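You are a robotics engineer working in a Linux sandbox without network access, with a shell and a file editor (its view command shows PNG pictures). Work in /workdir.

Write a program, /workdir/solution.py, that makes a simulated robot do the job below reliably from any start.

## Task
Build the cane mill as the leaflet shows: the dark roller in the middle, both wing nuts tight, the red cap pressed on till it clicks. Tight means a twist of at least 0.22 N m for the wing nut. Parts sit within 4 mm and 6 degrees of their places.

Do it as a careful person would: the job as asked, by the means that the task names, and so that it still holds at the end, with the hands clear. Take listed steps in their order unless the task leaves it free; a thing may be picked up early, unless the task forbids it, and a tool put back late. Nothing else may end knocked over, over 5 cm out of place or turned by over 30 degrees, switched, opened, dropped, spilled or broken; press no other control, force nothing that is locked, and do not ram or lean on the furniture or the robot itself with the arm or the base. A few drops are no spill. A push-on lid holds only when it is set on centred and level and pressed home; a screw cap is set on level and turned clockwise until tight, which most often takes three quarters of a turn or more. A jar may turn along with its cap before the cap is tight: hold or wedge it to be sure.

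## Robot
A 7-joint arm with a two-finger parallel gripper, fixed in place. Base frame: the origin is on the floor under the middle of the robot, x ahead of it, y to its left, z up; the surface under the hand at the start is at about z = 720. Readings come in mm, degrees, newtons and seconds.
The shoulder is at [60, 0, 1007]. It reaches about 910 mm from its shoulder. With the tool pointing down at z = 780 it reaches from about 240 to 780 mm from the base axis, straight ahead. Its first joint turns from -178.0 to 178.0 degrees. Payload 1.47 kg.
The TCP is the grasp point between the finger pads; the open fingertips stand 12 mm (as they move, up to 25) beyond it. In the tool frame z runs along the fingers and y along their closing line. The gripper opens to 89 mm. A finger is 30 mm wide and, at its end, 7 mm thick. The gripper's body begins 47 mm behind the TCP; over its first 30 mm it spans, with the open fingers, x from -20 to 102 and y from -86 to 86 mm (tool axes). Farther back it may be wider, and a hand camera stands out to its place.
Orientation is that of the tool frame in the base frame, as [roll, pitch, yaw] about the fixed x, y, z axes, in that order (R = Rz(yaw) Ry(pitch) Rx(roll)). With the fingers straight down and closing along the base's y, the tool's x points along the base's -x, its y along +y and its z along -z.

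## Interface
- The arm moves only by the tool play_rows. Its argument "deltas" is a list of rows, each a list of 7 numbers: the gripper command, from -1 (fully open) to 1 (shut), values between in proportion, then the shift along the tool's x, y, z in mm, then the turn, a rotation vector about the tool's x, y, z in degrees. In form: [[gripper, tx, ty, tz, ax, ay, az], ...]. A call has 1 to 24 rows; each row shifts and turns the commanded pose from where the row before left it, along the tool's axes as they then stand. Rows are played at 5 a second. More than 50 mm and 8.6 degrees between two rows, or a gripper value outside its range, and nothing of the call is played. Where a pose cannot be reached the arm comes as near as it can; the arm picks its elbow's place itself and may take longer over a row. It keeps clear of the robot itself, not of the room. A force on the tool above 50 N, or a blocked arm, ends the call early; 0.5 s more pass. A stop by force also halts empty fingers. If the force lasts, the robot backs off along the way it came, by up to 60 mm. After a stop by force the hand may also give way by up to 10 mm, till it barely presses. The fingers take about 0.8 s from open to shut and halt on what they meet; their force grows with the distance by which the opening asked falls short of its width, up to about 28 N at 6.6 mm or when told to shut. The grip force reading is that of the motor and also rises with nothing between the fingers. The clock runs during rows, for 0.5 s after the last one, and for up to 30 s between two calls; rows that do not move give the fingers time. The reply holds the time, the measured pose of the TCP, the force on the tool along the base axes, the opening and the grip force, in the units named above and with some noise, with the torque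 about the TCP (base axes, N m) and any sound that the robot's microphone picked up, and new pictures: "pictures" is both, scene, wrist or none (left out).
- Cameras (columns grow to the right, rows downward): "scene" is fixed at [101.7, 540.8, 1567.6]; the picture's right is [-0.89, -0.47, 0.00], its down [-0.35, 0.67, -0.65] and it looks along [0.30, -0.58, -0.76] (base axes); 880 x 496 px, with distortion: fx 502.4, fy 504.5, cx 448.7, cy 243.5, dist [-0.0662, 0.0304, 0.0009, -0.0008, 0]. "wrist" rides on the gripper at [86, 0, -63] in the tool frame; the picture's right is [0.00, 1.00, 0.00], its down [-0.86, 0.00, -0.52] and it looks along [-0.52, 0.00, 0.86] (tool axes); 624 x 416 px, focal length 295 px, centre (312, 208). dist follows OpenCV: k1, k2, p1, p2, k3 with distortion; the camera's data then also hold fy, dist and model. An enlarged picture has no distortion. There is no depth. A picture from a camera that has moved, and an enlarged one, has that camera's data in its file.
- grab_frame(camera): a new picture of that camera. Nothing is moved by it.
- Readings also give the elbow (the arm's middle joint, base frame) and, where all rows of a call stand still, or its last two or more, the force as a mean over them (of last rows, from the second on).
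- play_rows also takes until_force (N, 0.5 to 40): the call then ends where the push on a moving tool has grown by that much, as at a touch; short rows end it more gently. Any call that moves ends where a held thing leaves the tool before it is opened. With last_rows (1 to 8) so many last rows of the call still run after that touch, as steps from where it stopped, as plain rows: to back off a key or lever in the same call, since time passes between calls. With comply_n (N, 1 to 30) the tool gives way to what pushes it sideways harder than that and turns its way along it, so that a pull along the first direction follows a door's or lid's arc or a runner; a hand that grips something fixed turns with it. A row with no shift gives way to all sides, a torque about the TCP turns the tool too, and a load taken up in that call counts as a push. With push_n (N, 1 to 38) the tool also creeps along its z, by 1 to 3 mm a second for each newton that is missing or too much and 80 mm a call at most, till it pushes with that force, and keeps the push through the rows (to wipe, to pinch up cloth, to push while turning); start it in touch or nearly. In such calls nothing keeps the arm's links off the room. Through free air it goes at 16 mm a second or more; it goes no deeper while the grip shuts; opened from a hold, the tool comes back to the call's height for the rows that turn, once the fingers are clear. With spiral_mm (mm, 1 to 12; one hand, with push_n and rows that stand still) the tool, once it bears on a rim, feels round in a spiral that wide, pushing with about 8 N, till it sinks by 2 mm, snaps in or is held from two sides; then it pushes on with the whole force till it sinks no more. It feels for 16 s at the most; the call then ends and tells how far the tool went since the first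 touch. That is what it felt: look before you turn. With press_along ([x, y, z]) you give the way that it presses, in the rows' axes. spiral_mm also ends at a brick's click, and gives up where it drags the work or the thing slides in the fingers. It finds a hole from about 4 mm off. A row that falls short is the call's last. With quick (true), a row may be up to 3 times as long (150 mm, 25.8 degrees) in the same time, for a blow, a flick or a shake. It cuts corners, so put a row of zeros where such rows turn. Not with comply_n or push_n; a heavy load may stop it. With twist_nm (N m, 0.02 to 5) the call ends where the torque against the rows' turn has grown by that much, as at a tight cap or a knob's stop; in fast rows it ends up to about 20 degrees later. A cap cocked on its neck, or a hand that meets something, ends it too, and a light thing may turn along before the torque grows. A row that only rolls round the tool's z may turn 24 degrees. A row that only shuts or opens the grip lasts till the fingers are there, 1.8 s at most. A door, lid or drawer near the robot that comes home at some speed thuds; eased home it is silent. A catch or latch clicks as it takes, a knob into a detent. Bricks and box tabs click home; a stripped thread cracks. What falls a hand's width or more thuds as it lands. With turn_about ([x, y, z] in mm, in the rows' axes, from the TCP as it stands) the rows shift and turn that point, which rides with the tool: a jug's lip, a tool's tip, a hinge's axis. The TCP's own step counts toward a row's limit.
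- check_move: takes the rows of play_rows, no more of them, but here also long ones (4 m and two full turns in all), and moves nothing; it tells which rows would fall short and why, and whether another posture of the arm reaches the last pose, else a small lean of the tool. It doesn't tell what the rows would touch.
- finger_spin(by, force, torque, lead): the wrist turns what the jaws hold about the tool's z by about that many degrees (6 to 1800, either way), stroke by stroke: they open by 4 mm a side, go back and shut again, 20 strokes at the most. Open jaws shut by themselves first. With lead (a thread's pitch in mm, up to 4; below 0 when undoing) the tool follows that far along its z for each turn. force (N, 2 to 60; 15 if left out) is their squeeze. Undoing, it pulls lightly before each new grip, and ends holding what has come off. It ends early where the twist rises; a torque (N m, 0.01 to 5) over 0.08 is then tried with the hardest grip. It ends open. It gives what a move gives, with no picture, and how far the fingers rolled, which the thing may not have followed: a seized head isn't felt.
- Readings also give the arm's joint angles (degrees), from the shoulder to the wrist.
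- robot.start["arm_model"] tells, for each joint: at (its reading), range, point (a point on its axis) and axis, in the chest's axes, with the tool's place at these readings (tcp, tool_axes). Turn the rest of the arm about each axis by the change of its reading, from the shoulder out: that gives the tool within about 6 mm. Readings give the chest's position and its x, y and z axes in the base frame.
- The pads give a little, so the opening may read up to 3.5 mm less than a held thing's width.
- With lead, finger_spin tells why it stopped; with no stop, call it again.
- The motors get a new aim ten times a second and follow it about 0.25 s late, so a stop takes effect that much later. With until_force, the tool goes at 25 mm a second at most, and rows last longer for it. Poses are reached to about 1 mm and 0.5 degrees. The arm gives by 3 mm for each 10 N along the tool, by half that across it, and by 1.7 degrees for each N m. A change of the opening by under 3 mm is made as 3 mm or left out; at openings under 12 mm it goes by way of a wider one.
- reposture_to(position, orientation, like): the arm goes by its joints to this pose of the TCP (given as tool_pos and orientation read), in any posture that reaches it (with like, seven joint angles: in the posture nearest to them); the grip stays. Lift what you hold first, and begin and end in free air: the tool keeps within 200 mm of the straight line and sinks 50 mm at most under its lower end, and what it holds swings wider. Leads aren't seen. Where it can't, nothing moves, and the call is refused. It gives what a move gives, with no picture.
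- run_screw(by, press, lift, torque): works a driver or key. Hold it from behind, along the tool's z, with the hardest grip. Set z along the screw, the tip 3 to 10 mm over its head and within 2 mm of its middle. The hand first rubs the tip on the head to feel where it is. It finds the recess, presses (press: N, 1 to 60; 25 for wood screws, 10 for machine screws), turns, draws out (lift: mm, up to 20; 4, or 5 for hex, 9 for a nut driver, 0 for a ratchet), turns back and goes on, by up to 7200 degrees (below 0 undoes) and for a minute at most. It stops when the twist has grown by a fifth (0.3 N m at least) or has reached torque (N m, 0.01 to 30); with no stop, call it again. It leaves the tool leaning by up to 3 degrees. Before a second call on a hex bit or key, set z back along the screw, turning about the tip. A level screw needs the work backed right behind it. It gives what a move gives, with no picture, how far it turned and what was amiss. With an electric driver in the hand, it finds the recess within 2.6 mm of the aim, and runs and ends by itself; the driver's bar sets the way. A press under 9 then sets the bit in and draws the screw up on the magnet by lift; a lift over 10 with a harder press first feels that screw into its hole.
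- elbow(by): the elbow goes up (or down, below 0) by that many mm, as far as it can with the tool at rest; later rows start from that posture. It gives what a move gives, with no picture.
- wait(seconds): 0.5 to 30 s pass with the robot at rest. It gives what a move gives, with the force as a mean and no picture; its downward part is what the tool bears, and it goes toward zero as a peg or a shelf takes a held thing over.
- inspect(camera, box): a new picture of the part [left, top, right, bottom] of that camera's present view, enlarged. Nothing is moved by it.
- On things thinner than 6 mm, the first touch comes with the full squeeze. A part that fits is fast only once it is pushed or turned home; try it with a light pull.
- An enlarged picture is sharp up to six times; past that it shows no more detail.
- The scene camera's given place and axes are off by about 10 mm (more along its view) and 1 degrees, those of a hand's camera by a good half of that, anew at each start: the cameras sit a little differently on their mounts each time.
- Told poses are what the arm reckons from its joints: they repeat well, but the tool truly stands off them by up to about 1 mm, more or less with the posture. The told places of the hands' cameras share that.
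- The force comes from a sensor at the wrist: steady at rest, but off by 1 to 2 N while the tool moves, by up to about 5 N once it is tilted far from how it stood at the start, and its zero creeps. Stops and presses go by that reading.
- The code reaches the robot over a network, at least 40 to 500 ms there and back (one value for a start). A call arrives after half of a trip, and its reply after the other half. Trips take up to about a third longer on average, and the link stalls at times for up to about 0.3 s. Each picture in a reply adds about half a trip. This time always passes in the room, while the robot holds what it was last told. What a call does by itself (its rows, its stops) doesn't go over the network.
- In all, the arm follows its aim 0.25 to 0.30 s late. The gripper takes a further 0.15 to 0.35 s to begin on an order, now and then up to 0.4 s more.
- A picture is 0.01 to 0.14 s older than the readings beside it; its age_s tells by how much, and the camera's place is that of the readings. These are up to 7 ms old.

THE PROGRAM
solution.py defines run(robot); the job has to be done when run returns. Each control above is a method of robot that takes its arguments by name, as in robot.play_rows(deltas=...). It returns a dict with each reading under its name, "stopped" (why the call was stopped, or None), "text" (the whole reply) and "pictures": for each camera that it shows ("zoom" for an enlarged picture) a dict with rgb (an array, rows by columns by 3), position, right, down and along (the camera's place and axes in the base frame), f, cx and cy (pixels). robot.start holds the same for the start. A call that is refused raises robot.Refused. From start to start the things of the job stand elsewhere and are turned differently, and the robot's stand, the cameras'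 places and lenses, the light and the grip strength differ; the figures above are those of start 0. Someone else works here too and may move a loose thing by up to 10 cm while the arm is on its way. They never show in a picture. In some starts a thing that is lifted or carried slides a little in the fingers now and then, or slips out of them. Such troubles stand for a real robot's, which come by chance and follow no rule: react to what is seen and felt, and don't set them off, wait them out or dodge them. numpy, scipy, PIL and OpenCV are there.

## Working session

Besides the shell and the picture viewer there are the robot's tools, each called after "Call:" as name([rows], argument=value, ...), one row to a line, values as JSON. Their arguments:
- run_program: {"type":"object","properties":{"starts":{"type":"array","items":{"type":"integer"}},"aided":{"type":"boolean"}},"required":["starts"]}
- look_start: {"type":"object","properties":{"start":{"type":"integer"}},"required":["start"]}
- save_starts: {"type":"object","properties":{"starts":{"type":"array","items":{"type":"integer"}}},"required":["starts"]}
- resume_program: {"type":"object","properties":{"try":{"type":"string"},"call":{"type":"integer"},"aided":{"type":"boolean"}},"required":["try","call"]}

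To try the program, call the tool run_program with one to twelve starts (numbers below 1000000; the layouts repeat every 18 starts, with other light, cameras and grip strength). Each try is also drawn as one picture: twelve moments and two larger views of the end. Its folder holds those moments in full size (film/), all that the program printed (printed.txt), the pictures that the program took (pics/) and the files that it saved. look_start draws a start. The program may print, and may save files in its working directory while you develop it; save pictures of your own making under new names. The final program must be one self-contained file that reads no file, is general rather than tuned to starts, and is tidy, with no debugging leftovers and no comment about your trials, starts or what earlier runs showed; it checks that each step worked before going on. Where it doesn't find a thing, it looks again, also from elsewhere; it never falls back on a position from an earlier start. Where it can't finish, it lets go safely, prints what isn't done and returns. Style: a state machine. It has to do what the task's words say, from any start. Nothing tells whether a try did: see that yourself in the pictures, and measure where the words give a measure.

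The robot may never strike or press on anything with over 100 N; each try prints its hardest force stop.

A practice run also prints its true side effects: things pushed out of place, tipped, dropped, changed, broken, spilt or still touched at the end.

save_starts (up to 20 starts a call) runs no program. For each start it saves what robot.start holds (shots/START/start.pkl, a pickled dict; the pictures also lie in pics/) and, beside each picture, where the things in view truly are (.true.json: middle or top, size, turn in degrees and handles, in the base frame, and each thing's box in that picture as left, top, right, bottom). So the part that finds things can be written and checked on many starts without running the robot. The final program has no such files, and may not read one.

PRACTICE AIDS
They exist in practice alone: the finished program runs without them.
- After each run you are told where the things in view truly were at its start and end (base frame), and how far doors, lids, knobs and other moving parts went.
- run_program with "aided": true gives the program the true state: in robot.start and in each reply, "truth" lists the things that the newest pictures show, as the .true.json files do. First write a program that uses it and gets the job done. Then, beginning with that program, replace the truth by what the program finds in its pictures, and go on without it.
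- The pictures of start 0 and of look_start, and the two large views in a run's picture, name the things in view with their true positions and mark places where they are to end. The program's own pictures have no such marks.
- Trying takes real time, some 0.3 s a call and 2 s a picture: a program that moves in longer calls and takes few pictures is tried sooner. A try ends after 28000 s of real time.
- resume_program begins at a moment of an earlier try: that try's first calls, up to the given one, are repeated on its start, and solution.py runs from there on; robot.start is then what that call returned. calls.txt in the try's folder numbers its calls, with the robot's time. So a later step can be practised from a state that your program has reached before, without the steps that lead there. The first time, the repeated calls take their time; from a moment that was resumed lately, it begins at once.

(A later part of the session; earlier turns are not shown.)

```bash
cd /workdir/dev; cat src/30_vision.py src/35_finding.py
```

```text
# --------------------------------------------------------------------------------------
# Pictures, and the fitting of shapes to their edges
# --------------------------------------------------------------------------------------

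EDGE_STEP = 0.025       # slope of the tones per pixel that counts as half an edge


def sample(image, uv):
    """Bilinear samples of an image at pixel places uv (..., 2)."""
    flat = uv.reshape(-1, 2).astype(np.float32)
    padded = np.resize(flat, (-(-len(flat) // 512) * 512, 2)).reshape(-1, 512, 2)
    values = cv2.remap(image, padded, None, cv2.INTER_LINEAR, borderMode=cv2.BORDER_REPLICATE)
    return values.reshape(padded.shape[0] * 512, -1)[:len(flat)].reshape(*uv.shape[:-1], -1)


class View:
    """A picture of the hand's camera, with the pose of the tool that took it."""

    def __init__(self, picture, hand_eye, opening):
        self.rgb = np.asarray(picture["rgb"])
        self.f = picture["f"]
        self.centre = np.array([picture["cx"], picture["cy"]]) - 0.5
        axes = np.c_[picture["right"], picture["down"], picture["along"]]
        told = pose(picture["position"], Rotation.from_matrix(axes).as_matrix())
        self.tool = told @ inverse(NOMINAL_HAND_EYE)
        self.hand_eye, self.opening = hand_eye, opening
        light = np.log(cv2.GaussianBlur(self.rgb.astype(np.float32), (0, 0), 0.9) + 14.0)
        r, g, b = cv2.split(light)
        self.tones = cv2.merge([(r + g + b) / 3, 1.5 * (r - g), 1.2 * (g - b)])
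        self._ridges = {}

    @property
    def camera(self):
        return self.tool @ self.hand_eye

    def pixels(self, in_camera):
        return self.centre + self.f * in_camera[..., :2] / np.maximum(in_camera[..., 2:], 1.0)

    def project(self, points):
        return self.pixels(apply(inverse(self.camera), points))

    def contains(self, uv, border=3):
        height, width = self.rgb.shape[:2]
        return np.all((uv > border) & (uv < (width - border, height - border)), axis=-1)

    def scale(self, point):
        """Pixels per mm at a point."""
        return self.f / max(apply(inverse(self.camera), point)[2], 30.0)

    def on_level(self, uv, z):
        """Where the rays through these pixels meet the level z."""
        rays = np.c_[(np.atleast_2d(uv) - self.centre) / self.f, np.ones(len(np.atleast_2d(uv)))]
        rays, eye = rays @ self.camera[:3, :3].T, self.camera[:3, 3]
        return eye + rays * ((z - eye[2]) / np.minimum(rays[:, 2:], -1e-3))

    def silhouette(self, shape, T, paint=None):
        """The pixels that a shape covers, or those of its solids that have this paint."""
        mask = np.zeros(self.rgb.shape[:2], np.uint8)
        for solid in shape.solids:
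            if paint in (None, solid.paint):
                uv = np.clip(self.project(apply(T, solid.corners)), -20000, 20000)
                cv2.fillConvexPoly(mask, cv2.convexHull(np.round(uv).astype(np.int32)), 1)
        return mask

    def hidden(self, points, others):
        """Which points the fingers or the other things, as (shape, pose) pairs, hide."""
        hidden = np.zeros(len(points), bool)
        for shape, T in [(finger_shape(self.opening, 1.0), self.tool), *others]:
            back = inverse(T)
            hidden |= shape.hides(apply(back, points), apply(back, self.camera[:3, 3]))
        return hidden

    def outline(self, shape, T, others=(), most=500):
        """Points and directions (in the shape's frame) of its edges that this view shows."""
        edges = shape.edges[shape.seen_edges(apply(inverse(T), self.camera[:3, 3]))]
        edges = edges[self.contains(self.project(apply(T, edges[:, :3])))]
        edges = edges[np.linspace(0, len(edges) - 1, min(most, len(edges))).astype(int)]
        edges = edges[~self.hidden(apply(T, edges[:, :3]), others)]
        return edges[:, :3], edges[:, 3:6]

    def shows(self, shape, T, others=()):
        """The share of a shape that is in the picture and not hidden by something else."""
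        points = apply(T, shape.samples[::max(1, len(shape.samples) // 40)])
        return float(np.mean(self.contains(self.project(points)) & ~self.hidden(points, others)))

    def normals(self, in_camera, directions):
        along = self.pixels(in_camera + 0.1 * directions) - self.pixels(in_camera)
        return unit(along)[..., ::-1] * (1, -1)

    def ridges(self, blur):
        """For eight directions, how much each pixel looks like an edge across it."""
        blur = max(1, int(round(blur)))
        if blur not in self._ridges:
            gx, gy = (cv2.Sobel(self.tones, -1, *d, scale=1 / 8) for d in ((1, 0), (0, 1)))
            xx, xy, yy = (gx * gx).sum(2), (gx * gy).sum(2), (gy * gy).sum(2)
            power = np.hypot(xx - yy, 2 * xy)
            strength, direction = power / (power + EDGE_STEP ** 2), np.arctan2(2 * xy, xx - yy)
            grow = cv2.getStructuringElement(cv2.MORPH_ELLIPSE, (blur | 1, blur | 1))
            layers = [strength * np.maximum(np.cos(direction - k * np.pi / 4), 0) ** 2
                      for k in range(8)]
            self._ridges[blur] = np.array([cv2.GaussianBlur(cv2.dilate(m, grow), (0, 0), blur / 2)
                                           for m in layers])
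        return self._ridges[blur]

    def edge_scores(self, points, directions, poses, blur):
        """For each pose, how well the outline lies on edges of the picture (0 to 1)."""
        T = (inverse(self.camera) @ poses).astype(np.float32)
        R = T[:, :3, :3].transpose(0, 2, 1)
        at = points.astype(np.float32) @ R + T[:, None, :3, 3]
        uv, n = self.pixels(at), self.normals(at, directions.astype(np.float32) @ R)
        layer = np.round(np.arctan2(n[..., 1], n[..., 0]) * 8 / np.pi).astype(int) % 8
        inside = self.contains(uv, 1)
        u, v = np.moveaxis(np.round(uv * inside[..., None]).astype(int), -1, 0)
        return np.where(inside, self.ridges(blur)[layer, v, u], 0.2).mean(1)

    def nearest_edges(self, uv, n, reach):
        """Along each normal: the offset of the likeliest edge, and its strength (0 to 1)."""
        steps = np.arange(-int(2 * reach + 3), int(2 * reach + 3) + 1)
        line = uv[:, None] + n[:, None] * steps[:, None]
        side = (n[:, ::-1] * (1.5, -1.5))[:, None]
        tones = sum(sample(self.tones, line + k * side) for k in (-1, 0, 1)) / 3
        slope = np.linalg.norm(tones[:, 2:] - tones[:, :-2], axis=2) / 2
        before, here, after = slope[:, :-2], slope[:, 1:-1], slope[:, 2:]
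        peak = (here >= before) & (here > after)
        offset = steps[2:-2] + 0.5 * (before - after) / np.minimum(before - 2 * here + after, -1e-6)
        strength = peak * here ** 2 / (here ** 2 + EDGE_STEP ** 2)
        best = np.argmax(strength * here ** 0.25 * np.exp(-0.5 * (offset / reach) ** 2), axis=1)
        pick = np.arange(len(uv)), best
        return np.where(peak[pick], offset[pick], 0.0), strength[pick]


def settle_on_edges(sightings, spread, reach):
    """Find the unknowns that lay outlines on the pictures' edges.

    A sighting is (view, points, directions, place), where place(unknowns) gives the pose of
    the outline in the camera. The unknowns are expected within spread of zero, and the
    outlines within reach (mm) of their edges. Returns the unknowns and, for each sighting,
    the share of its outline that lies on an edge.
    """
    spread = np.asarray(spread, float)
    unknowns, nudges = np.zeros(len(spread)), np.eye(len(spread)) * 0.01
    for now in np.r_[np.geomspace(max(reach, 0.3), 0.3, 6), 0.3, 0.3]:
        H, g, support = np.diag(spread ** -2), -unknowns / spread ** 2, []
        for view, points, directions, place in sightings:
            if len(points) < 5:
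                support.append(0.0)
                continue
            T = place(unknowns)
            at = apply(T, points)
            uv, n = view.pixels(at), view.normals(at, directions @ T[:3, :3].T)
            scale = view.f / np.median(at[:, 2])
            width = max(now * scale, 1.2)
            offset, strength = view.nearest_edges(uv, n, width)
            J = np.array([np.sum((view.pixels(apply(place(unknowns + d), points)) - uv) * n, 1)
                          for d in nudges]).T / 0.01
            weight = strength / (1 + (offset / width) ** 2) ** 2
            weight *= min(1.0, 150 / len(points)) / width ** 2
            H, g = H + J.T @ (J * weight[:, None]), g + J.T @ (weight * offset)
            support.append(float(np.mean(strength * (np.abs(offset) < 1.5 * width))))
        unknowns = unknowns + np.linalg.solve(H, g)
    return unknowns, support


def nudged(T, axes, about, six):
    """T shifted (mm) and turned (degrees) along the given axes, about a point."""
    return shifted(turned(T, axes @ six[3:], about), axes @ six[:3])


def fit_pose(views, shape, T, spread, others=(), reach=1.5, axes=np.eye(3), about=None):
    """Refine a pose; spread holds how far it may shift and turn along the axes."""
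    free = np.flatnonzero(spread)
    about = apply(T, shape.middle) if about is None else about
    spreads = np.asarray(spread, float)[free]

    def moved(unknowns):
        return nudged(T, axes, about, np.eye(6)[:, free] @ unknowns)

    sightings = [(v, *v.outline(shape, T, others), lambda u, back=inverse(v.camera): back @ moved(u))
                 for v in views]
    unknowns, support = settle_on_edges(sightings, spreads, reach)
    counts = [len(s[1]) for s in sightings]
    return moved(unknowns), float(np.dot(support, counts) / max(sum(counts), 1))


def best_of(views, shape, T, poses, step, others=(), doubts=0.0):
    """Of poses near T that are a step (mm) apart: the best edge score less its doubt, and that pose."""
    total, count = np.zeros(len(poses)), 0
    for view in views:
        points, directions = view.outline(shape, T, others, most=160)
        if len(points) > 10:
            blur = step * view.scale(apply(T, shape.middle))
            total += len(points) * view.edge_scores(points, directions, np.asarray(poses), blur)
            count += len(points)
    scores = total / max(count, 1) - doubts
    return (scores.max(), poses[scores.argmax()]) if count else (0.0, T)


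def search_pose(views, shape, T, span, step, yaws=(0.0,), others=()):
    """The best pose on a level grid round T."""
    ticks = np.arange(-np.ceil(span / step), np.ceil(span / step) + 1) * step
    shifts = np.array([(x, y, 0) for x in ticks for y in ticks if np.hypot(x, y) <= span + step])
    found = []
    for yaw in yaws:
        start = turned(T, UP * yaw, apply(T, shape.middle))
        poses = np.repeat(start[None], len(shifts), 0)
        poses[:, :3, 3] += shifts
        found.append(best_of(views, shape, start, poses, step, others))
    return max(found, key=lambda f: f[0])[1]


# --------------------------------------------------------------------------------------
# Finding things: colours suggest places, edges confirm them
# --------------------------------------------------------------------------------------

# Ranges of lightness, warmth and greenness, measured from those of the table.
PAINTS = {
    "table": ((-0.9, 0.4), (-0.09, 0.13), (-0.045, 0.06)),
    "red": ((-1.7, 0.3), (0.55, 2.5), (-2.5, -0.55)),
    "plate": ((-1.5, -0.2), (0.28, 0.8), (-0.55, -0.1)),
    "yellow": ((-1.4, 0.3), (0.1, 0.5), (0.48, 2.5)),
    "brass": ((-1.3, 0.4), (0.1, 0.5), (0.11, 0.5)),
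    "wood": ((-0.68, 0.3), (0.14, 0.42), (-0.1, 0.11)),
    "dark": ((-1.5, -0.5), (0.04, 0.32), (-0.17, 0.05)),
    "black": ((-2.5, -0.5), (-0.22, 0.04), (-0.2, 0.0)),
    "steel": ((-0.85, 0.8), (-0.17, 0.2), (-0.3, -0.05)),
    "paper": ((-0.9, 0.6), (-0.15, 0.15), (-0.3, -0.045)),
}
SOFTNESS = (0.06, 0.015, 0.012)
CELL = 4.0
MAP_X, MAP_Y = np.arange(140.0, 920.0, CELL), np.arange(-760.0, 760.0, CELL)


def colours(view):
    light, warmth, green_over_blue = cv2.split(view.tones)
    return cv2.merge([light, warmth, green_over_blue - warmth])


def warp_to_map(view, image, z):
    """A picture as it falls on the map's cells at the level z."""
    cells = np.array([[CELL, 0, MAP_X[0]], [0, CELL, MAP_Y[0]], [0, 0, z], [0, 0, 1]])
    lens = np.array([[view.f, 0, view.centre[0]], [0, view.f, view.centre[1]], [0, 0, 1]])
    return cv2.warpPerspective(image, lens @ (inverse(view.camera) @ cells)[:3],
                               (len(MAP_X), len(MAP_Y)), flags=cv2.INTER_LINEAR | cv2.WARP_INVERSE_MAP)


def table_hue(views):
    """The commonest hue in the middle of the workplace."""
    x, y = np.meshgrid(MAP_X, MAP_Y)
    middle = (np.abs(x - 480) < 170) & (np.abs(y) < 400)
    tones = np.vstack([warp_to_map(v, colours(v), TABLE)[middle] for v in views])
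    return np.median(tones[tones[:, 0] > np.median(tones[tones[:, 0] > 3, 0]), 1:], axis=0)


def rack_holes(rack):
    return [rack.pose @ pose((0, k * RACK_PITCH, 6.5)) for k in (-1, 0, 1)]


def best_views(views, shape, T, others=(), most=4, least=0.0):
    """The views that show most of a shape, the sharper ones first."""
    shown = np.array([v.shows(shape, T, others) for v in views])
    usable = np.flatnonzero(shown > max(0.6 * shown.max(), least))
    ranks = [-shown[i] - 0.05 * views[i].scale(T[:3, 3]) for i in usable]
    return [views[i] for i in usable[np.argsort(ranks)][:most]]


class Finder:
    """Looks for things in a set of views; what it knows already is left out of the search."""

    def __init__(self, views, hue, known=(), table=None):
        self.views, self.known, self.maps = views, [], {}
        self.paints = [self._paints(v, hue) for v in views]
        self.free = [dict.fromkeys(PAINTS, 1 - v.silhouette(finger_shape(v.opening, 4.0), v.tool))
                     for v in views]
        self.table = self._table_outline() if table is None else table
        self.on_table = cv2.fillConvexPoly(np.zeros((len(MAP_Y), len(MAP_X)), np.uint8), np.round(
            (self.table - (MAP_X[0], MAP_Y[0])) / CELL).astype(np.int32), 1)
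        for thing in known:
            self.explain(thing)

    @staticmethod
    def _paints(view, hue):
        """For each paint, how well each pixel fits it (0 to 255), judged by the table round it."""
        coarse = colours(view)[4::8, 4::8]
        bare = np.all(np.abs(coarse[..., 1:] - hue) < (0.09, 0.035), axis=2)
        bare &= coarse[..., 0] > coarse[..., 0].mean() - 0.3
        usual = np.array([np.median(coarse[bare, 0] if bare.any() else coarse[..., 0]), *hue], np.float32)
        near = cv2.GaussianBlur(np.float32(np.dstack([coarse - usual, bare]) * bare[..., None]),
                                (0, 0), view.f / 90)
        ground = cv2.resize(usual + near[..., :3] / (near[..., 3:] + 0.1), view.rgb.shape[1::-1])
        tones, shares = cv2.split(colours(view) - ground), {}
        for paint, ranges in PAINTS.items():
            inside = np.minimum.reduce([np.minimum(tone - low, high - tone) / soft
                                        for tone, (low, high), soft in zip(tones, ranges, SOFTNESS)])
            shares[paint] = np.uint8(255 * np.clip(0.5 + inside / 4, 0, 1))
        return shares

    def _table_outline(self):
        bare = cv2.morphologyEx(np.uint8(self.level("table", TABLE) > 0.5), cv2.MORPH_OPEN, np.ones((5, 5)))
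        labels, count = ndimage.label(bare)
        if not count:
            raise Trouble("the table was not seen")
        cells = np.argwhere(labels == np.argmax(np.bincount(labels.ravel())[1:]) + 1)[:, ::-1]
        return cv2.boxPoints(cv2.minAreaRect(np.float32(cells))) * CELL + (MAP_X[0], MAP_Y[0])

    def explain(self, thing):
        self.known.append(thing)
        own = {s.paint for s in thing.kind.shape.solids}
        alike = {"wood": {"dark", "brass"}, "yellow": {"brass", "wood"}, "brass": {"wood", "dark"},
                 "black": {"steel"}, "steel": {"black"}, "plate": {"dark"}, "paper": set(PAINTS)}
        for view, free in zip(self.views, self.free):
            covered = cv2.dilate(view.silhouette(*thing.body), np.ones((5, 5), np.uint8))
            for paint in own.union(*(alike.get(p, ()) for p in own)) & set(PAINTS):
                free[paint] = free[paint] & ~covered
        self.maps.clear()

    def level(self, paint, z):
        """For each cell at the level z, the share of the views in which it has this paint."""
        if (paint, z) not in self.maps:
            total = sum(warp_to_map(v, cv2.merge([p[paint] * f[paint], 255 * f[paint]]), z) / np.float32(255)
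                        for v, p, f in zip(self.views, self.paints, self.free))
            self.maps[paint, z] = total[..., 0] / (total[..., 1] + 0.15)
        return self.maps[paint, z]

    def colour_scores(self, shape, R, yaws):
        """How well level cuts through a resting shape match the colours, by yaw and cell."""
        T = resting(shape, R)
        reach = int(shape.radius / CELL) + 4
        ticks = np.arange(-reach, reach + 1) * CELL
        grid = np.stack(np.meshgrid(ticks, ticks), -1).reshape(-1, 2)
        top = apply(T, shape.corners)[:, 2].max()
        scores, weight = np.zeros((len(yaws), len(MAP_Y), len(MAP_X)), np.float32), 0
        for z in [z for z in TABLE + np.array([3, 10, 20, 36, 55, 75]) if z < top]:
            points = apply(inverse(T), np.c_[grid, np.full(len(grid), z)])
            gap = shape.distance(points).reshape(len(ticks), -1)
            rim = (gap > 3) & (gap < 10)
            for paint in {s.paint for s in shape.solids}:
                cut = Shape([s for s in shape.solids if s.paint == paint]).distance(points, holes=True)
                cut = cut.reshape(gap.shape) < 0.5
                if cut.any():
                    kernel = np.float32(cut - 0.6 * rim * cut.sum() / rim.sum())
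                    for score, yaw in zip(scores, yaws):
                        spun = cv2.warpAffine(kernel, cv2.getRotationMatrix2D((reach, reach), -yaw, 1),
                                              kernel.shape)
                        score += cv2.filter2D(self.level(paint, z), -1, spun)
                    weight += cut.sum()
        return scores * self.on_table / weight

    def guesses(self, kind, rests, most):
        """Likely poses, as (colour score, rest, pose), in groups that share a place."""
        options = []
        for rest in rests:
            period = kind.period if rest % 180 == 0 else 360
            yaws = np.arange(0, period if period > 90 else 1, max(7.5, 600 / kind.shape.radius))
            if kind is MILL:        # its spout faces the robot
                yaws = np.arange(-40.0, 41.0, 4.0)
            scores = self.colour_scores(kind.shape, turn(X * rest), yaws)
            options.append((rest, scores.max(0), yaws[scores.argmax(0)]))
        best, groups = np.max([o[1] for o in options], axis=0), []
        x, y = np.meshgrid(MAP_X, MAP_Y)
        while len(groups) < most and best.max() > 0.1:
            peak = np.unravel_index(best.argmax(), best.shape)
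            near = np.hypot(x - x[peak], y - y[peak]) < max(24.0, 0.5 * kind.shape.radius)
            group = []
            for rest, scores, yaws in options:
                cell = np.unravel_index((scores * near).argmax(), best.shape)
                if scores[cell] > 0.65 * best[peak]:
                    R = turn(UP * yaws[cell]) @ turn(X * rest)
                    group.append((float(scores[cell]), rest, resting(kind.shape, R, x[cell], y[cell])))
                scores[near] = 0
            groups.append(group)
            best[near] = 0
        return groups

    def confirm(self, kind, T):
        """Lay a guess on the edges. Returns the pose and the share of its outline that is there."""
        shape, views = kind.shape, best_views(self.views, kind.shape, T)
        if not views:
            return T, 0.0
        others = [t.body for t in self.known if t.kind is not kind]
        upright = abs(T[2, 2]) > 0.99
        if upright and kind.period in (0, 90):
            yaws = np.arange(0, max(kind.period, 1), 7.5)
        else:
            yaws = np.linspace(-1, 1, 7) * max(4.0, 500 / shape.radius)
        span = max(10.0, shape.radius / 10)
        T = search_pose(views, shape, T, span, span / 5, yaws, others)
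        T, support = fit_pose(views, shape, T, (3, 3, 0, 0, 0, 4), others, reach=span / 5)
        if kind.grips:      # a loose part may lean on something
            free, free_support = fit_pose(views, shape, T, (3, 3, 4, 5, 5, 4), others, reach=3.5)
            if free_support > support + 0.05 and apply(free, shape.corners)[:, 2].min() > TABLE - 3:
                return free, free_support - 0.03
        return T, support

    def clashes(self, thing):
        """Whether a thing would lie in one that is known."""
        points = apply(thing.pose, thing.kind.shape.edges[::5, :3])
        return any(np.mean(t.kind.shape.distance(apply(inverse(t.pose), points), holes=True) < -1.5) > 0.1
                   or t.kind is thing.kind and np.linalg.norm(t.middle - thing.middle) < 18
                   for t in self.known)

    def seats(self, kind):
        """Guesses that the colour maps cannot give: in the rack, in the strainer's holder."""
        if kind is STRAINERS:
            return [[(1.0, 0, t.pose @ pose((0, 0, 4.6)))] for t in self.known if t.kind is BLOCK]
        holes = [T for t in self.known if t.kind is STAND and kind in (KINGS, PALES) for T in rack_holes(t)]
        return [[(self.paint_share(kind.shape, T), 0, T)] for T in holes]

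    def paint_share(self, shape, T):
        """How much of a shape's main solid shows its paint."""
        masks = [v.silhouette(Shape(shape.solids[:1]), T) > 0 for v in self.views]
        shown = np.concatenate([p[shape.solids[0].paint][m] for p, m in zip(self.paints, masks)])
        return float(shown.sum() / 255 / max(len(shown), 1))

    def find(self, kind, count, rests=None, least=0.55):
        """Up to so many things of a kind, which are known from then on."""
        ranked, sure = [], 0
        seats = self.seats(kind)
        groups = seats + self.guesses(kind, rests or kind.rests, count + 3)
        for group in sorted(groups, key=lambda g: -max(g)[0]):
            if sure >= count:
                break
            for colour, _, guess in group:
                T, support = self.confirm(kind, guess)
                usual = abs(angle_between(T[:3, 2], UP) - kind.rests[0]) < 10
                support += 0.15 * any(group is seat for seat in seats) - 0.04 * (not usual)
                ranked.append((support + min(colour - 0.3, 0), Thing(kind, T), colour))
            sure += max(r[0] for r in ranked[-len(group):]) > 0.75
        found = []
        for score, thing, colour in sorted(ranked, key=lambda r: -r[0]):
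            take = len(found) < count and score > least and not self.clashes(thing)
            if take:
                found.append(thing)
                self.explain(thing)
        return found


def find_leaflet(views, mill):
    """The leaflet leans on its stand somewhere behind the mill."""
    T = search_pose(views, LEAFLET, mill.pose @ pose((170, 0, 0)), 140, 8, (-12, -8, -4, 0, 4, 8, 12))
    T = search_pose(views, LEAFLET, T, 16, 3, (-3, -2, -1, 0, 1, 2, 3))
    return Thing(SHEET, fit_pose(views, LEAFLET, T, (4, 4, 0, 0, 0, 2), reach=4)[0])


def calibrate(views, mill):
    """How the camera really sits on the hand and where the mill is, from close views of its base.

    Returns the camera's pose on the hand, the mill's pose and how much of its outline is there.
    """
    spread = np.array([6, 6, 6, 0.7, 0.7, 0.7, 10, 10, 1])

    def poses(unknowns):
        return (nudged(hand_eye, np.eye(3), hand_eye[:3, 3], unknowns[:6]),
                nudged(mill, np.eye(3), mill[:3, 3], np.r_[unknowns[6:8], 0, 0, 0, unknowns[8]]))

    def in_camera(unknowns, view):
        camera, base = poses(unknowns)
        return inverse(view.tool @ camera) @ base

    def misfit(unknowns):
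        errors = [(v.pixels(apply(in_camera(unknowns, v), marks)) - uv).ravel() / v.scale(mill[:3, 3])
                  for v, uv in zip(views, seen)]
        return np.concatenate([*errors, unknowns / spread])

    hand_eye, marks = views[0].hand_eye, np.c_[rect(-30, 30, -70, 70), np.full(4, 40)]
    for span, lifts in ((26, range(-24, 25, 8)), (10, range(-8, 9, 4))):
        seen = []
        for view in views:      # each view for itself first: the told camera may be far off
            view.hand_eye, ray = hand_eye, unit(view.camera[:3, 3] - mill[:3, 3])
            starts = [search_pose([view], BASE, shifted(mill, ray * lift), span, 2, (-2, 0, 2))
                      for lift in lifts]
            T = best_of([view], BASE, mill, starts, 2)[1]
            T, _ = fit_pose([view], BASE, T, (3, 3, 5, 0.5, 0.5, 1), reach=3)
            seen.append(view.project(apply(T, marks)))
        hand_eye, mill = poses(least_squares(misfit, np.zeros(len(spread)), loss="cauchy").x)
    for reach in (2.0, 0.8):
        for view in views:
            view.hand_eye = hand_eye
        sightings = [(v, *v.outline(BASE, mill), functools.partial(in_camera, view=v)) for v in views]
        unknowns, support = settle_on_edges(sightings, spread, reach)
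        hand_eye, mill = poses(unknowns)
    return hand_eye, mill, float(np.mean(support))
```

```bash
cd /workdir/dev; cat src/40_arm.py src/45_planning.py
```

```text
# --------------------------------------------------------------------------------------
# The arm
# --------------------------------------------------------------------------------------

SHOULDER = np.array([60.0, 0.0, 1007.0])
FULL_OPENING = 88.8
TOOL_DOWN = np.diag([-1.0, 1.0, -1.0])


def polar_pose(azimuth, radius, z, lean_out, lean_left, spin):
    """A tool pose about the shoulder. With no spin the camera is on the outer side."""
    around = turn(UP * azimuth)
    R = around @ turn((lean_left, -lean_out, 0)) @ turn(UP * (180 - spin)) @ TOOL_DOWN
    return pose(around @ (radius, 0, z) + SHOULDER * (1, 1, 0), R)


def polar_of(T):
    out = T[:3, 3] - SHOULDER
    R = turn(UP * -heading(out)) @ T[:3, :3]
    lean = unit(np.cross(-UP, R[:, 2])) * angle_between(-UP, R[:, 2])
    spin = wrap(-heading(turn(-lean) @ R[:, 0]))
    return np.array([heading(out), np.hypot(*out[:2]), T[2, 3], -lean[1], lean[0], spin])


def between(a, b, step=40.0, turn_step=8.0):
    """Poses on the straight way from a (left out) to b."""
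    shift, rotvec = b[:3, 3] - a[:3, 3], turn_of(b[:3, :3] @ a[:3, :3].T)
    count = int(np.ceil(max(np.linalg.norm(shift) / step, np.linalg.norm(rotvec) / turn_step, 1)))
    return [pose(a[:3, 3] + t * shift, turn(t * rotvec) @ a[:3, :3])
            for t in np.arange(1, count + 1) / count]


def round_about(a, b, step=40.0, turn_step=7.0):
    """Poses from a (left out) round the shoulder to b, never across the wrist's end stop."""
    ends = polar_of(a), polar_of(b)
    fine = [polar_pose(*p) for p in np.linspace(*ends, 9)]
    need = max(max(np.linalg.norm(q[:3, 3] - p[:3, 3]) / step,
                   np.linalg.norm(turn_of(p[:3, :3].T @ q[:3, :3])) / turn_step)
               for p, q in zip(fine, fine[1:]))
    return [polar_pose(*p) for p in np.linspace(*ends, int(8 * need) + 2)[1:]]


class Kinematics:
    """Joint angles for tool poses, with the elbow kept up."""

    def __init__(self, start):
        model, chest = start["arm_model"], start["chest position"]
        self.at, self.axes = np.array(model["at"]), unit(model["axis"])
        self.points = np.add(model["point"], chest)
        self.tool = pose(np.add(model["tcp"], chest), np.array(model["tool_axes"]).T)
        self.low, self.high = (np.array(model["range"]) + (10, -10)).T
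        self.low[[1, 3]], self.high[3] = (-45.0, 33.0), 179.0   # not far back, stretched or folded

    def forward(self, q):
        """Tool poses, and the joints' points and axes, for rows of joint angles."""
        T, points, axes = np.tile(np.eye(4), (len(q), 1, 1)), [], []
        for point, axis, angles in zip(self.points, self.axes, (q - self.at).T):
            points.append(T[:, :3, :3] @ point + T[:, :3, 3])
            axes.append(T[:, :3, :3] @ axis)
            joint = np.tile(np.eye(4), (len(q), 1, 1))
            joint[:, :3, :3] = turn(angles[:, None] * axis)
            joint[:, :3, 3] = point - joint[:, :3, :3] @ point
            T = T @ joint
        return T @ self.tool, np.stack(points, 1), np.stack(axes, 1)

    def solve(self, poses, near=None):
        """Joint angles, the joints' points, and whether each pose is reached."""
        poses = np.asarray(poses)
        q = np.array([(p[0], 20, 0, 100, 0, 60 - p[3], p[5]) if near is None else near
                      for p in map(polar_of, poses)])
        ease = np.array([1, 1, 0.15, 1, 1, 1, 1])
        for _ in range(25):
            q = np.clip(q, self.low, self.high)
            T, points, axes = self.forward(q)
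            error = np.c_[(poses[:, :3, 3] - T[:, :3, 3]) / 300,
                          np.radians(turn_of(poses[:, :3, :3] @ T[:, :3, :3].transpose(0, 2, 1)))]
            if np.abs(error).max() < 1e-3:
                break
            J = np.concatenate([np.cross(axes, T[:, None, :3, 3] - points) / 300, axes], axis=2)
            J = J * ease[:, None]
            gain = np.linalg.solve(J.transpose(0, 2, 1) @ J + 1e-3 * np.eye(6), error[..., None])
            step = np.degrees(J @ gain)[..., 0] * ease
            q = q + step / np.maximum(1, np.abs(step).max(1, keepdims=True) / 20)
        return q, points, np.abs(error).max(1) < 4e-3


class Arm:
    """The robot's controls, in terms of tool poses."""

    def __init__(self, robot):
        self.robot, self.reply = robot, robot.start
        self.kinematics = Kinematics(robot.start)
        self.hand_eye = NOMINAL_HAND_EYE
        self.aim, self.jaws = self.tool, FULL_OPENING       # the pose and the opening asked
        self.adrift = False     # whether the robot has changed the aim by itself, to keep a push

    @property
    def tool(self):
        R = Rotation.from_euler("xyz", self.reply["orientation"], degrees=True).as_matrix()
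        return pose(self.reply["tool_pos"], R)

    @property
    def opening(self):
        return self.reply["width"]

    @property
    def force(self):
        return np.array(self.reply["contact_force"])

    @property
    def joints(self):
        return np.array(self.reply["joint angles"])

    def call(self, control, **arguments):
        try:
            self.reply = getattr(self.robot, control)(**arguments)
        except self.robot.Refused as refusal:
            raise Trouble(f"{control} was refused: {refusal}") from None
        return self.reply["stopped"]

    def row(self, step=np.eye(4)):
        return [float(v) for v in (1 - 2 * self.jaws / FULL_OPENING, *step[:3, 3], *turn_of(step[:3, :3]))]

    def follow(self, poses, rest=0, **options):
        """Move through poses and rest for some rows; returns why it was stopped, if it was."""
        poses = [*poses, *[(poses or [self.aim])[-1]] * rest]
        for first in range(0, len(poses), 24):
            path = [self.aim, *poses[first:first + 24]]
            rows = [self.row(inverse(a) @ b) for a, b in zip(path, path[1:])]
            stopped = self.call("play_rows", deltas=rows, **options)
            self.aim = path[-1]
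            if stopped and "row's line" in stopped:
                fine = [T for a, b in zip(path, path[1:]) for T in between(a, b, 0.5, 0.5)]
                self.aim = min(fine, key=lambda T: sum(self.miss(T)))
            elif stopped or "push_n" in options:
                self.aim, self.adrift = self.tool, not stopped
            elif self.adrift and np.linalg.norm(self.force) < 2:
                self.aim, self.adrift = self.tool, False
            if stopped:
                return stopped
        return None

    def move(self, goal, step=40.0, rest=0, **options):
        return self.follow(between(self.aim, goal, step), rest, **options)

    def miss(self, goal):
        """How far (mm, degrees) the tool is from a pose."""
        return (float(np.linalg.norm(goal[:3, 3] - self.tool[:3, 3])),
                float(np.linalg.norm(turn_of(goal[:3, :3].T @ self.tool[:3, :3]))))

    def set_jaws(self, opening):
        self.jaws = float(np.clip(opening, 0.0, FULL_OPENING))
        self.follow([], rest=3)

    def reposture(self, goal, joints=None):
        """Go by the joints to a pose high above the table, with the elbow up."""
        joints = self.kinematics.solve([goal])[0][0] if joints is None else joints
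        angles = Rotation.from_matrix(goal[:3, :3]).as_euler("xyz", degrees=True)
        stopped = self.call("reposture_to", position=goal[:3, 3].tolist(), orientation=angles.tolist(),
                            like=joints.tolist())
        self.aim = self.tool if stopped else goal
        return stopped

    def look(self, window=None):
        """A view from the hand's camera, enlarged to a window of its picture if one is given."""
        if window is None:
            picture = self.robot.grab_frame(camera="wrist")["pictures"]["wrist"]
        else:
            box_ = [int(round(v)) for v in window]
            picture = self.robot.inspect(camera="wrist", box=box_)["pictures"]["zoom"]
        return View(picture, self.hand_eye, self.opening)

    def look_at(self, points, margin=12.0):
        """A view enlarged to some points, with a margin (mm) round them."""
        lens = self.robot.start["pictures"]["wrist"]
        size = np.array(lens["rgb"].shape[1::-1])
        seen = apply(inverse(self.tool @ self.hand_eye), points)
        scale = lens["f"] / np.maximum(seen[:, 2:], 30.0)
        uv = (lens["cx"], lens["cy"]) + seen[:, :2] * scale
        low, high = (uv - margin * scale).min(0).clip(0, size), (uv + margin * scale).max(0).clip(0, size)
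        span = size * np.clip(((high - low) / size).max(), 1 / 5, 1)
        corner = np.clip((low + high - span) / 2, 0, size - span)
        return self.look([*corner, *(corner + span)])


# --------------------------------------------------------------------------------------
# Planning: where the hand fits, and how to hold a part
# --------------------------------------------------------------------------------------

HOVER = 90.0            # the hand comes straight down on a part from this height
STEEPEST = 61.0         # the most that the tool may lean


@dataclass(eq=False)
class Hold:
    """A way to hold a part: the tool's pose in the part's frame."""
    grip: Grip
    tool: np.ndarray
    cost: float
    straight: bool          # fit to build the part in with


@dataclass(eq=False)
class Way:
    """How the tool leaves a pose: straight up to a corner, and on to a pose over everything."""
    corner: np.ndarray
    top: np.ndarray
    joints: np.ndarray      # at the top


@dataclass(eq=False)
class Plan:
    """Take a thing with the tool at pick, and let go of it with the tool at drop."""
    thing: Thing
    hold: Hold
    pick: np.ndarray
    opening: float
    drop: np.ndarray
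    cost: float


@functools.lru_cache(maxsize=None)
def holds(kind):
    found = []
    tilts = [0, 180] + [s * t for s in SIDES for t in (10, 20, 33, 45, 57, 70, 80, 90, 105, 123, 135, 150)]
    for rank, grip in enumerate(kind.grips):
        down = np.c_[np.cross(grip.across, -UP), grip.across, -UP]
        phases = range(0, kind.period or 1, 15 if grip.round else 180)
        for phase, tilt, bite, side in itertools.product(phases, tilts, grip.bites, (0, 5, -5, 9, -9)):
            if side == 0 or tilt % 90:
                tool = (pose(grip.at, turn(UP * phase) @ down @ turn(Y * tilt))
                        @ pose((side, 0, bite - fingertip(grip.width))))
                cost = 2 * rank + 0.4 * (grip.bites[0] - bite) + 0.15 * abs(side)
                found.append(Hold(grip, tool, cost, rank == 0 and tilt == 0))
    return sorted(found, key=lambda hold: hold.cost)


def copies(T, period):
    """The poses that come to the same for a thing with this period."""
    return [T @ pose(yaw=yaw) for yaw in range(0, 360, period or 15)]


def lean(tool):
    return angle_between(tool[:3, 2], -UP)


class World:
    """The things on the table, and the room that they leave for the arm."""

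    def __init__(self, kinematics):
        self.kinematics, self.things, self.table = kinematics, [], None
        self.failed_holds = []

    def all(self, kind):
        return [t for t in self.things if t.kind is kind]

    def loose(self, kind=None):
        return [t for t in self.things if t.kind.grips and not t.built_in and kind in (None, t.kind)]

    def movable(self):
        return [t for t in self.things if not t.built_in and t.kind not in (MILL, SHEET)]

    def missing(self):
        return [k for k in (STAND, BLOCK, *PARTS) if len(self.all(k)) < k.count]

    def without(self, *things):
        return [t for t in self.things if t not in things]

    @staticmethod
    def clearance(body, things, most):
        return min([most] + [gap(body, t.body, most) for t in things])

    def posture(self, tools, near=None):
        """Joint angles for poses that follow each other, with the wrist and forearm clear; or None."""
        near = self.kinematics.solve(tools[:1])[0][0] if near is None else near
        angles, joints, reached = self.kinematics.solve(tools, near)
        if not reached.all() or np.abs(np.diff(angles, axis=0)).max(initial=0) > 45:
            return None
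        line = np.vstack([np.r_[np.linspace(j[3], j[5], 12), np.linspace(j[5], apply(tool, UP * -190), 5)]
                          for j, tool in zip(joints, tools)])
        if line[:, 2].min() < TABLE + 75 or any(
                t.kind.shape.nearest(apply(inverse(t.pose), line), 75) < 75 for t in self.things):
            return None
        return angles

    def ceiling(self):
        """The level over which the arm may go by its joints, sinking as it may."""
        return max([TABLE + 160] + [heights(t.body)[1] for t in self.things if t.kind is not SHEET]) + 65

    def vantage(self, point, out, left):
        """A tool pose over everything from which the camera sees a point, looking so far out and left."""
        azimuth, radius = polar_of(pose(point))[:2]
        z = self.ceiling() + 20
        out = np.clip(out, *np.degrees(np.arctan2((radius - 620, radius - 360), z + 95 - point[2])))
        tool = polar_pose(azimuth, 0, 0, 31 + out, left, 0)
        camera = tool @ NOMINAL_HAND_EYE
        tool = shifted(tool, point - camera[:3, 3])
        return shifted(tool, camera[:3, 2] * (z - tool[2, 3]) / camera[2, 2])

    def way_up(self, tool, rise, things, load=None, near=None):
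        """A way from a pose, straight up by rise at least; load is a body in the tool's frame."""
        bodies = [(finger_shape(40.0), pose()), (hand_shape(FULL_OPENING), pose())] + [load] * bool(load)
        full = max(rise, self.ceiling() - min(heights((shape, tool @ T))[0] for shape, T in bodies))
        azimuth, radius, z, *attitude = polar_of(tool)
        radii = sorted({float(np.clip(radius, 300, 600)), 600, 540, 470, 400}, key=lambda r: abs(r - radius))
        for r, up in itertools.product(radii, (full, (full + rise) / 2, rise)):
            corner, top = shifted(tool, UP * up), polar_pose(azimuth, r, z + full, *attitude)
            angles = self.posture([tool, *between(tool, corner, 60), *between(corner, top, 60)], near)
            if angles is not None and all(self.clearance((shape, at @ T), things, 12) >= 12
                                          for at in between(corner, top, 20) for shape, T in bodies):
                return Way(corner, top, angles[-1])
        return None

    def crowding(self, tool, openings, part, things):
        """A cost for how tight it is for the hand round a part (a body); None if it does not fit."""
        fixed = [t for t in things if t.built_in or t.kind is MILL]
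        loose = [t for t in things if t not in fixed]
        cost = 0.0
        for opening in openings:
            fingers, hand = (finger_shape(opening), tool), (hand_shape(opening), tool)
            if heights(fingers)[0] < TABLE + 1.2 or heights(hand)[0] < TABLE + 6:
                return None
            for body, near, least, ample in ((fingers, fixed, 0.8, 4), (fingers, loose, 1.5, 8),
                                             (hand, things, 4, 20)):
                room = self.clearance(body, near, ample)
                if room < least:
                    return None
                cost += 2 * (1 - room / ample) ** 2
        hand, fingers = (hand_shape(max(openings)), tool), (finger_shape(max(openings)), tool)
        if gap(hand, part, 4) < 4 or gap(fingers, part, 1) < 1 or gap(hand, (ROBOT_COLUMN, pose()), 30) < 30:
            return None
        return cost

    def best_pose(self, kind, hold, places, things, plays, rise, budget):
        """The cheapest (cost, tool, opening) for a hold on a part at one of the places, or None."""
        tools = np.array(places) @ hold.tool
        leans = np.degrees(np.arccos(np.clip(-tools[:, 2, 2], -1, 1)))
        usable = np.flatnonzero((leans < STEEPEST) & (0.06 * leans < budget))
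        if not len(usable):
            return None
        angles, _, reached = self.kinematics.solve(tools[usable])
        costs = {k: 0.06 * leans[k] + (q[6] / 150) ** 4 + 2 * (abs(q[5]) < 12)
                 for k, q in zip(usable[reached], angles[reached])}
        best, load = None, (kind.shape, inverse(hold.tool))
        for k in sorted(costs, key=costs.get):
            for rank, play in enumerate(plays):
                openings = hold.grip.width, min(hold.grip.width + 2 * play, FULL_OPENING)
                if costs[k] + rank >= budget:
                    break
                tight = self.crowding(tools[k], openings, (kind.shape, places[k]), things)
                if tight is not None and costs[k] + rank + tight < budget:
                    if not self.way_up(tools[k], rise, things, load):
                        break
                    best = costs[k] + rank + tight, tools[k], openings[1]
                    budget = best[0] - 0.1
        return best

    def transfer(self, thing, places, rise=HOVER, straight=False, budget=30.0):
        """The cheapest plan that takes a thing to one of the places, or None."""
        kind, others, best = thing.kind, self.without(thing), None
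        sources = copies(thing.pose, kind.period)
        turning = 0.06 * abs(thing.tilt - angle_between(places[0][:3, 2], UP))
        for hold in holds(kind):
            if hold.cost + turning >= budget:
                break
            if straight and not hold.straight or not any(lean(T @ hold.tool) < STEEPEST for T in places):
                continue
            cost = hold.cost + 2 * self.failed_holds.count(hold)
            pick = self.best_pose(kind, hold, sources, others, (8, 4), HOVER, budget - cost)
            drop = pick and self.best_pose(kind, hold, places, others, (3,), rise, budget - cost - pick[0])
            if drop:
                best = Plan(thing, hold, pick[1], pick[2], drop[1], cost + pick[0] + drop[0])
                budget = best.cost - 0.2
        return best

    def free_spots(self, thing, most=4):
        """Places on the table with much room round them, well within reach."""
        spots = np.array([polar_pose(azimuth, radius, TABLE, 0, 0, 0)[:3, 3]
                          for azimuth in range(-66, 67, 3) for radius in range(350, 620, 20)])
        inside = np.array([cv2.pointPolygonTest(np.float32(self.table), tuple(s[:2]), True) for s in spots])
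        room = np.min([cKDTree(apply(t.pose, t.kind.shape.samples)[:, :2]).query(spots[:, :2])[0]
                       for t in self.without(thing)], axis=0)
        score = np.minimum(np.minimum(room, inside), 140) - 0.02 * np.linalg.norm(spots - thing.middle, axis=1)
        score[np.minimum(room, inside - 20) < thing.kind.shape.radius / 2 + 25] = -np.inf
        chosen = []
        while len(chosen) < most and np.isfinite(score.max()):
            chosen.append(spots[score.argmax()])
            score[np.linalg.norm(spots - chosen[-1], axis=1) < 100] = -np.inf
        return chosen

    def stand_up(self, thing):
        """A plan that sets a thing upright where it is easy to take: in the rack, or on a free spot."""
        shape, racks = thing.kind.shape, self.all(STAND) * (thing.kind in (KINGS, PALES))
        holes = [T for rack in racks for T in rack_holes(rack)
                 if self.clearance((shape, T), self.without(thing, rack), 10) >= 10]
        spots = [[resting(shape, np.eye(3), *spot[:2])] for spot in self.free_spots(thing)]
        for group in filter(None, [holes, *spots]):
            plan = self.transfer(thing, [P for T in group for P in copies(T, 0)])
            if plan:
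                return plan
        return None

    def lay_over(self, thing):
        """A plan that lays a thing on its side on a free spot, in such a way that it can be stood up."""
        for spot, aside in itertools.product(self.free_spots(thing), (0, 60, -60, 110, -110)):
            R = turn(UP * (heading(spot - SHOULDER) - 90 + aside)) @ turn(X * 90)
            lying, now = resting(thing.kind.shape, R, *spot[:2]), thing.pose
            thing.pose = lying
            onward = self.transfer(thing, copies(resting(thing.kind.shape, np.eye(3), *spot[:2]), 0))
            thing.pose = now
            plan = onward and self.transfer(thing, copies(lying, thing.kind.period))
            if plan:
                return plan
        return None
```

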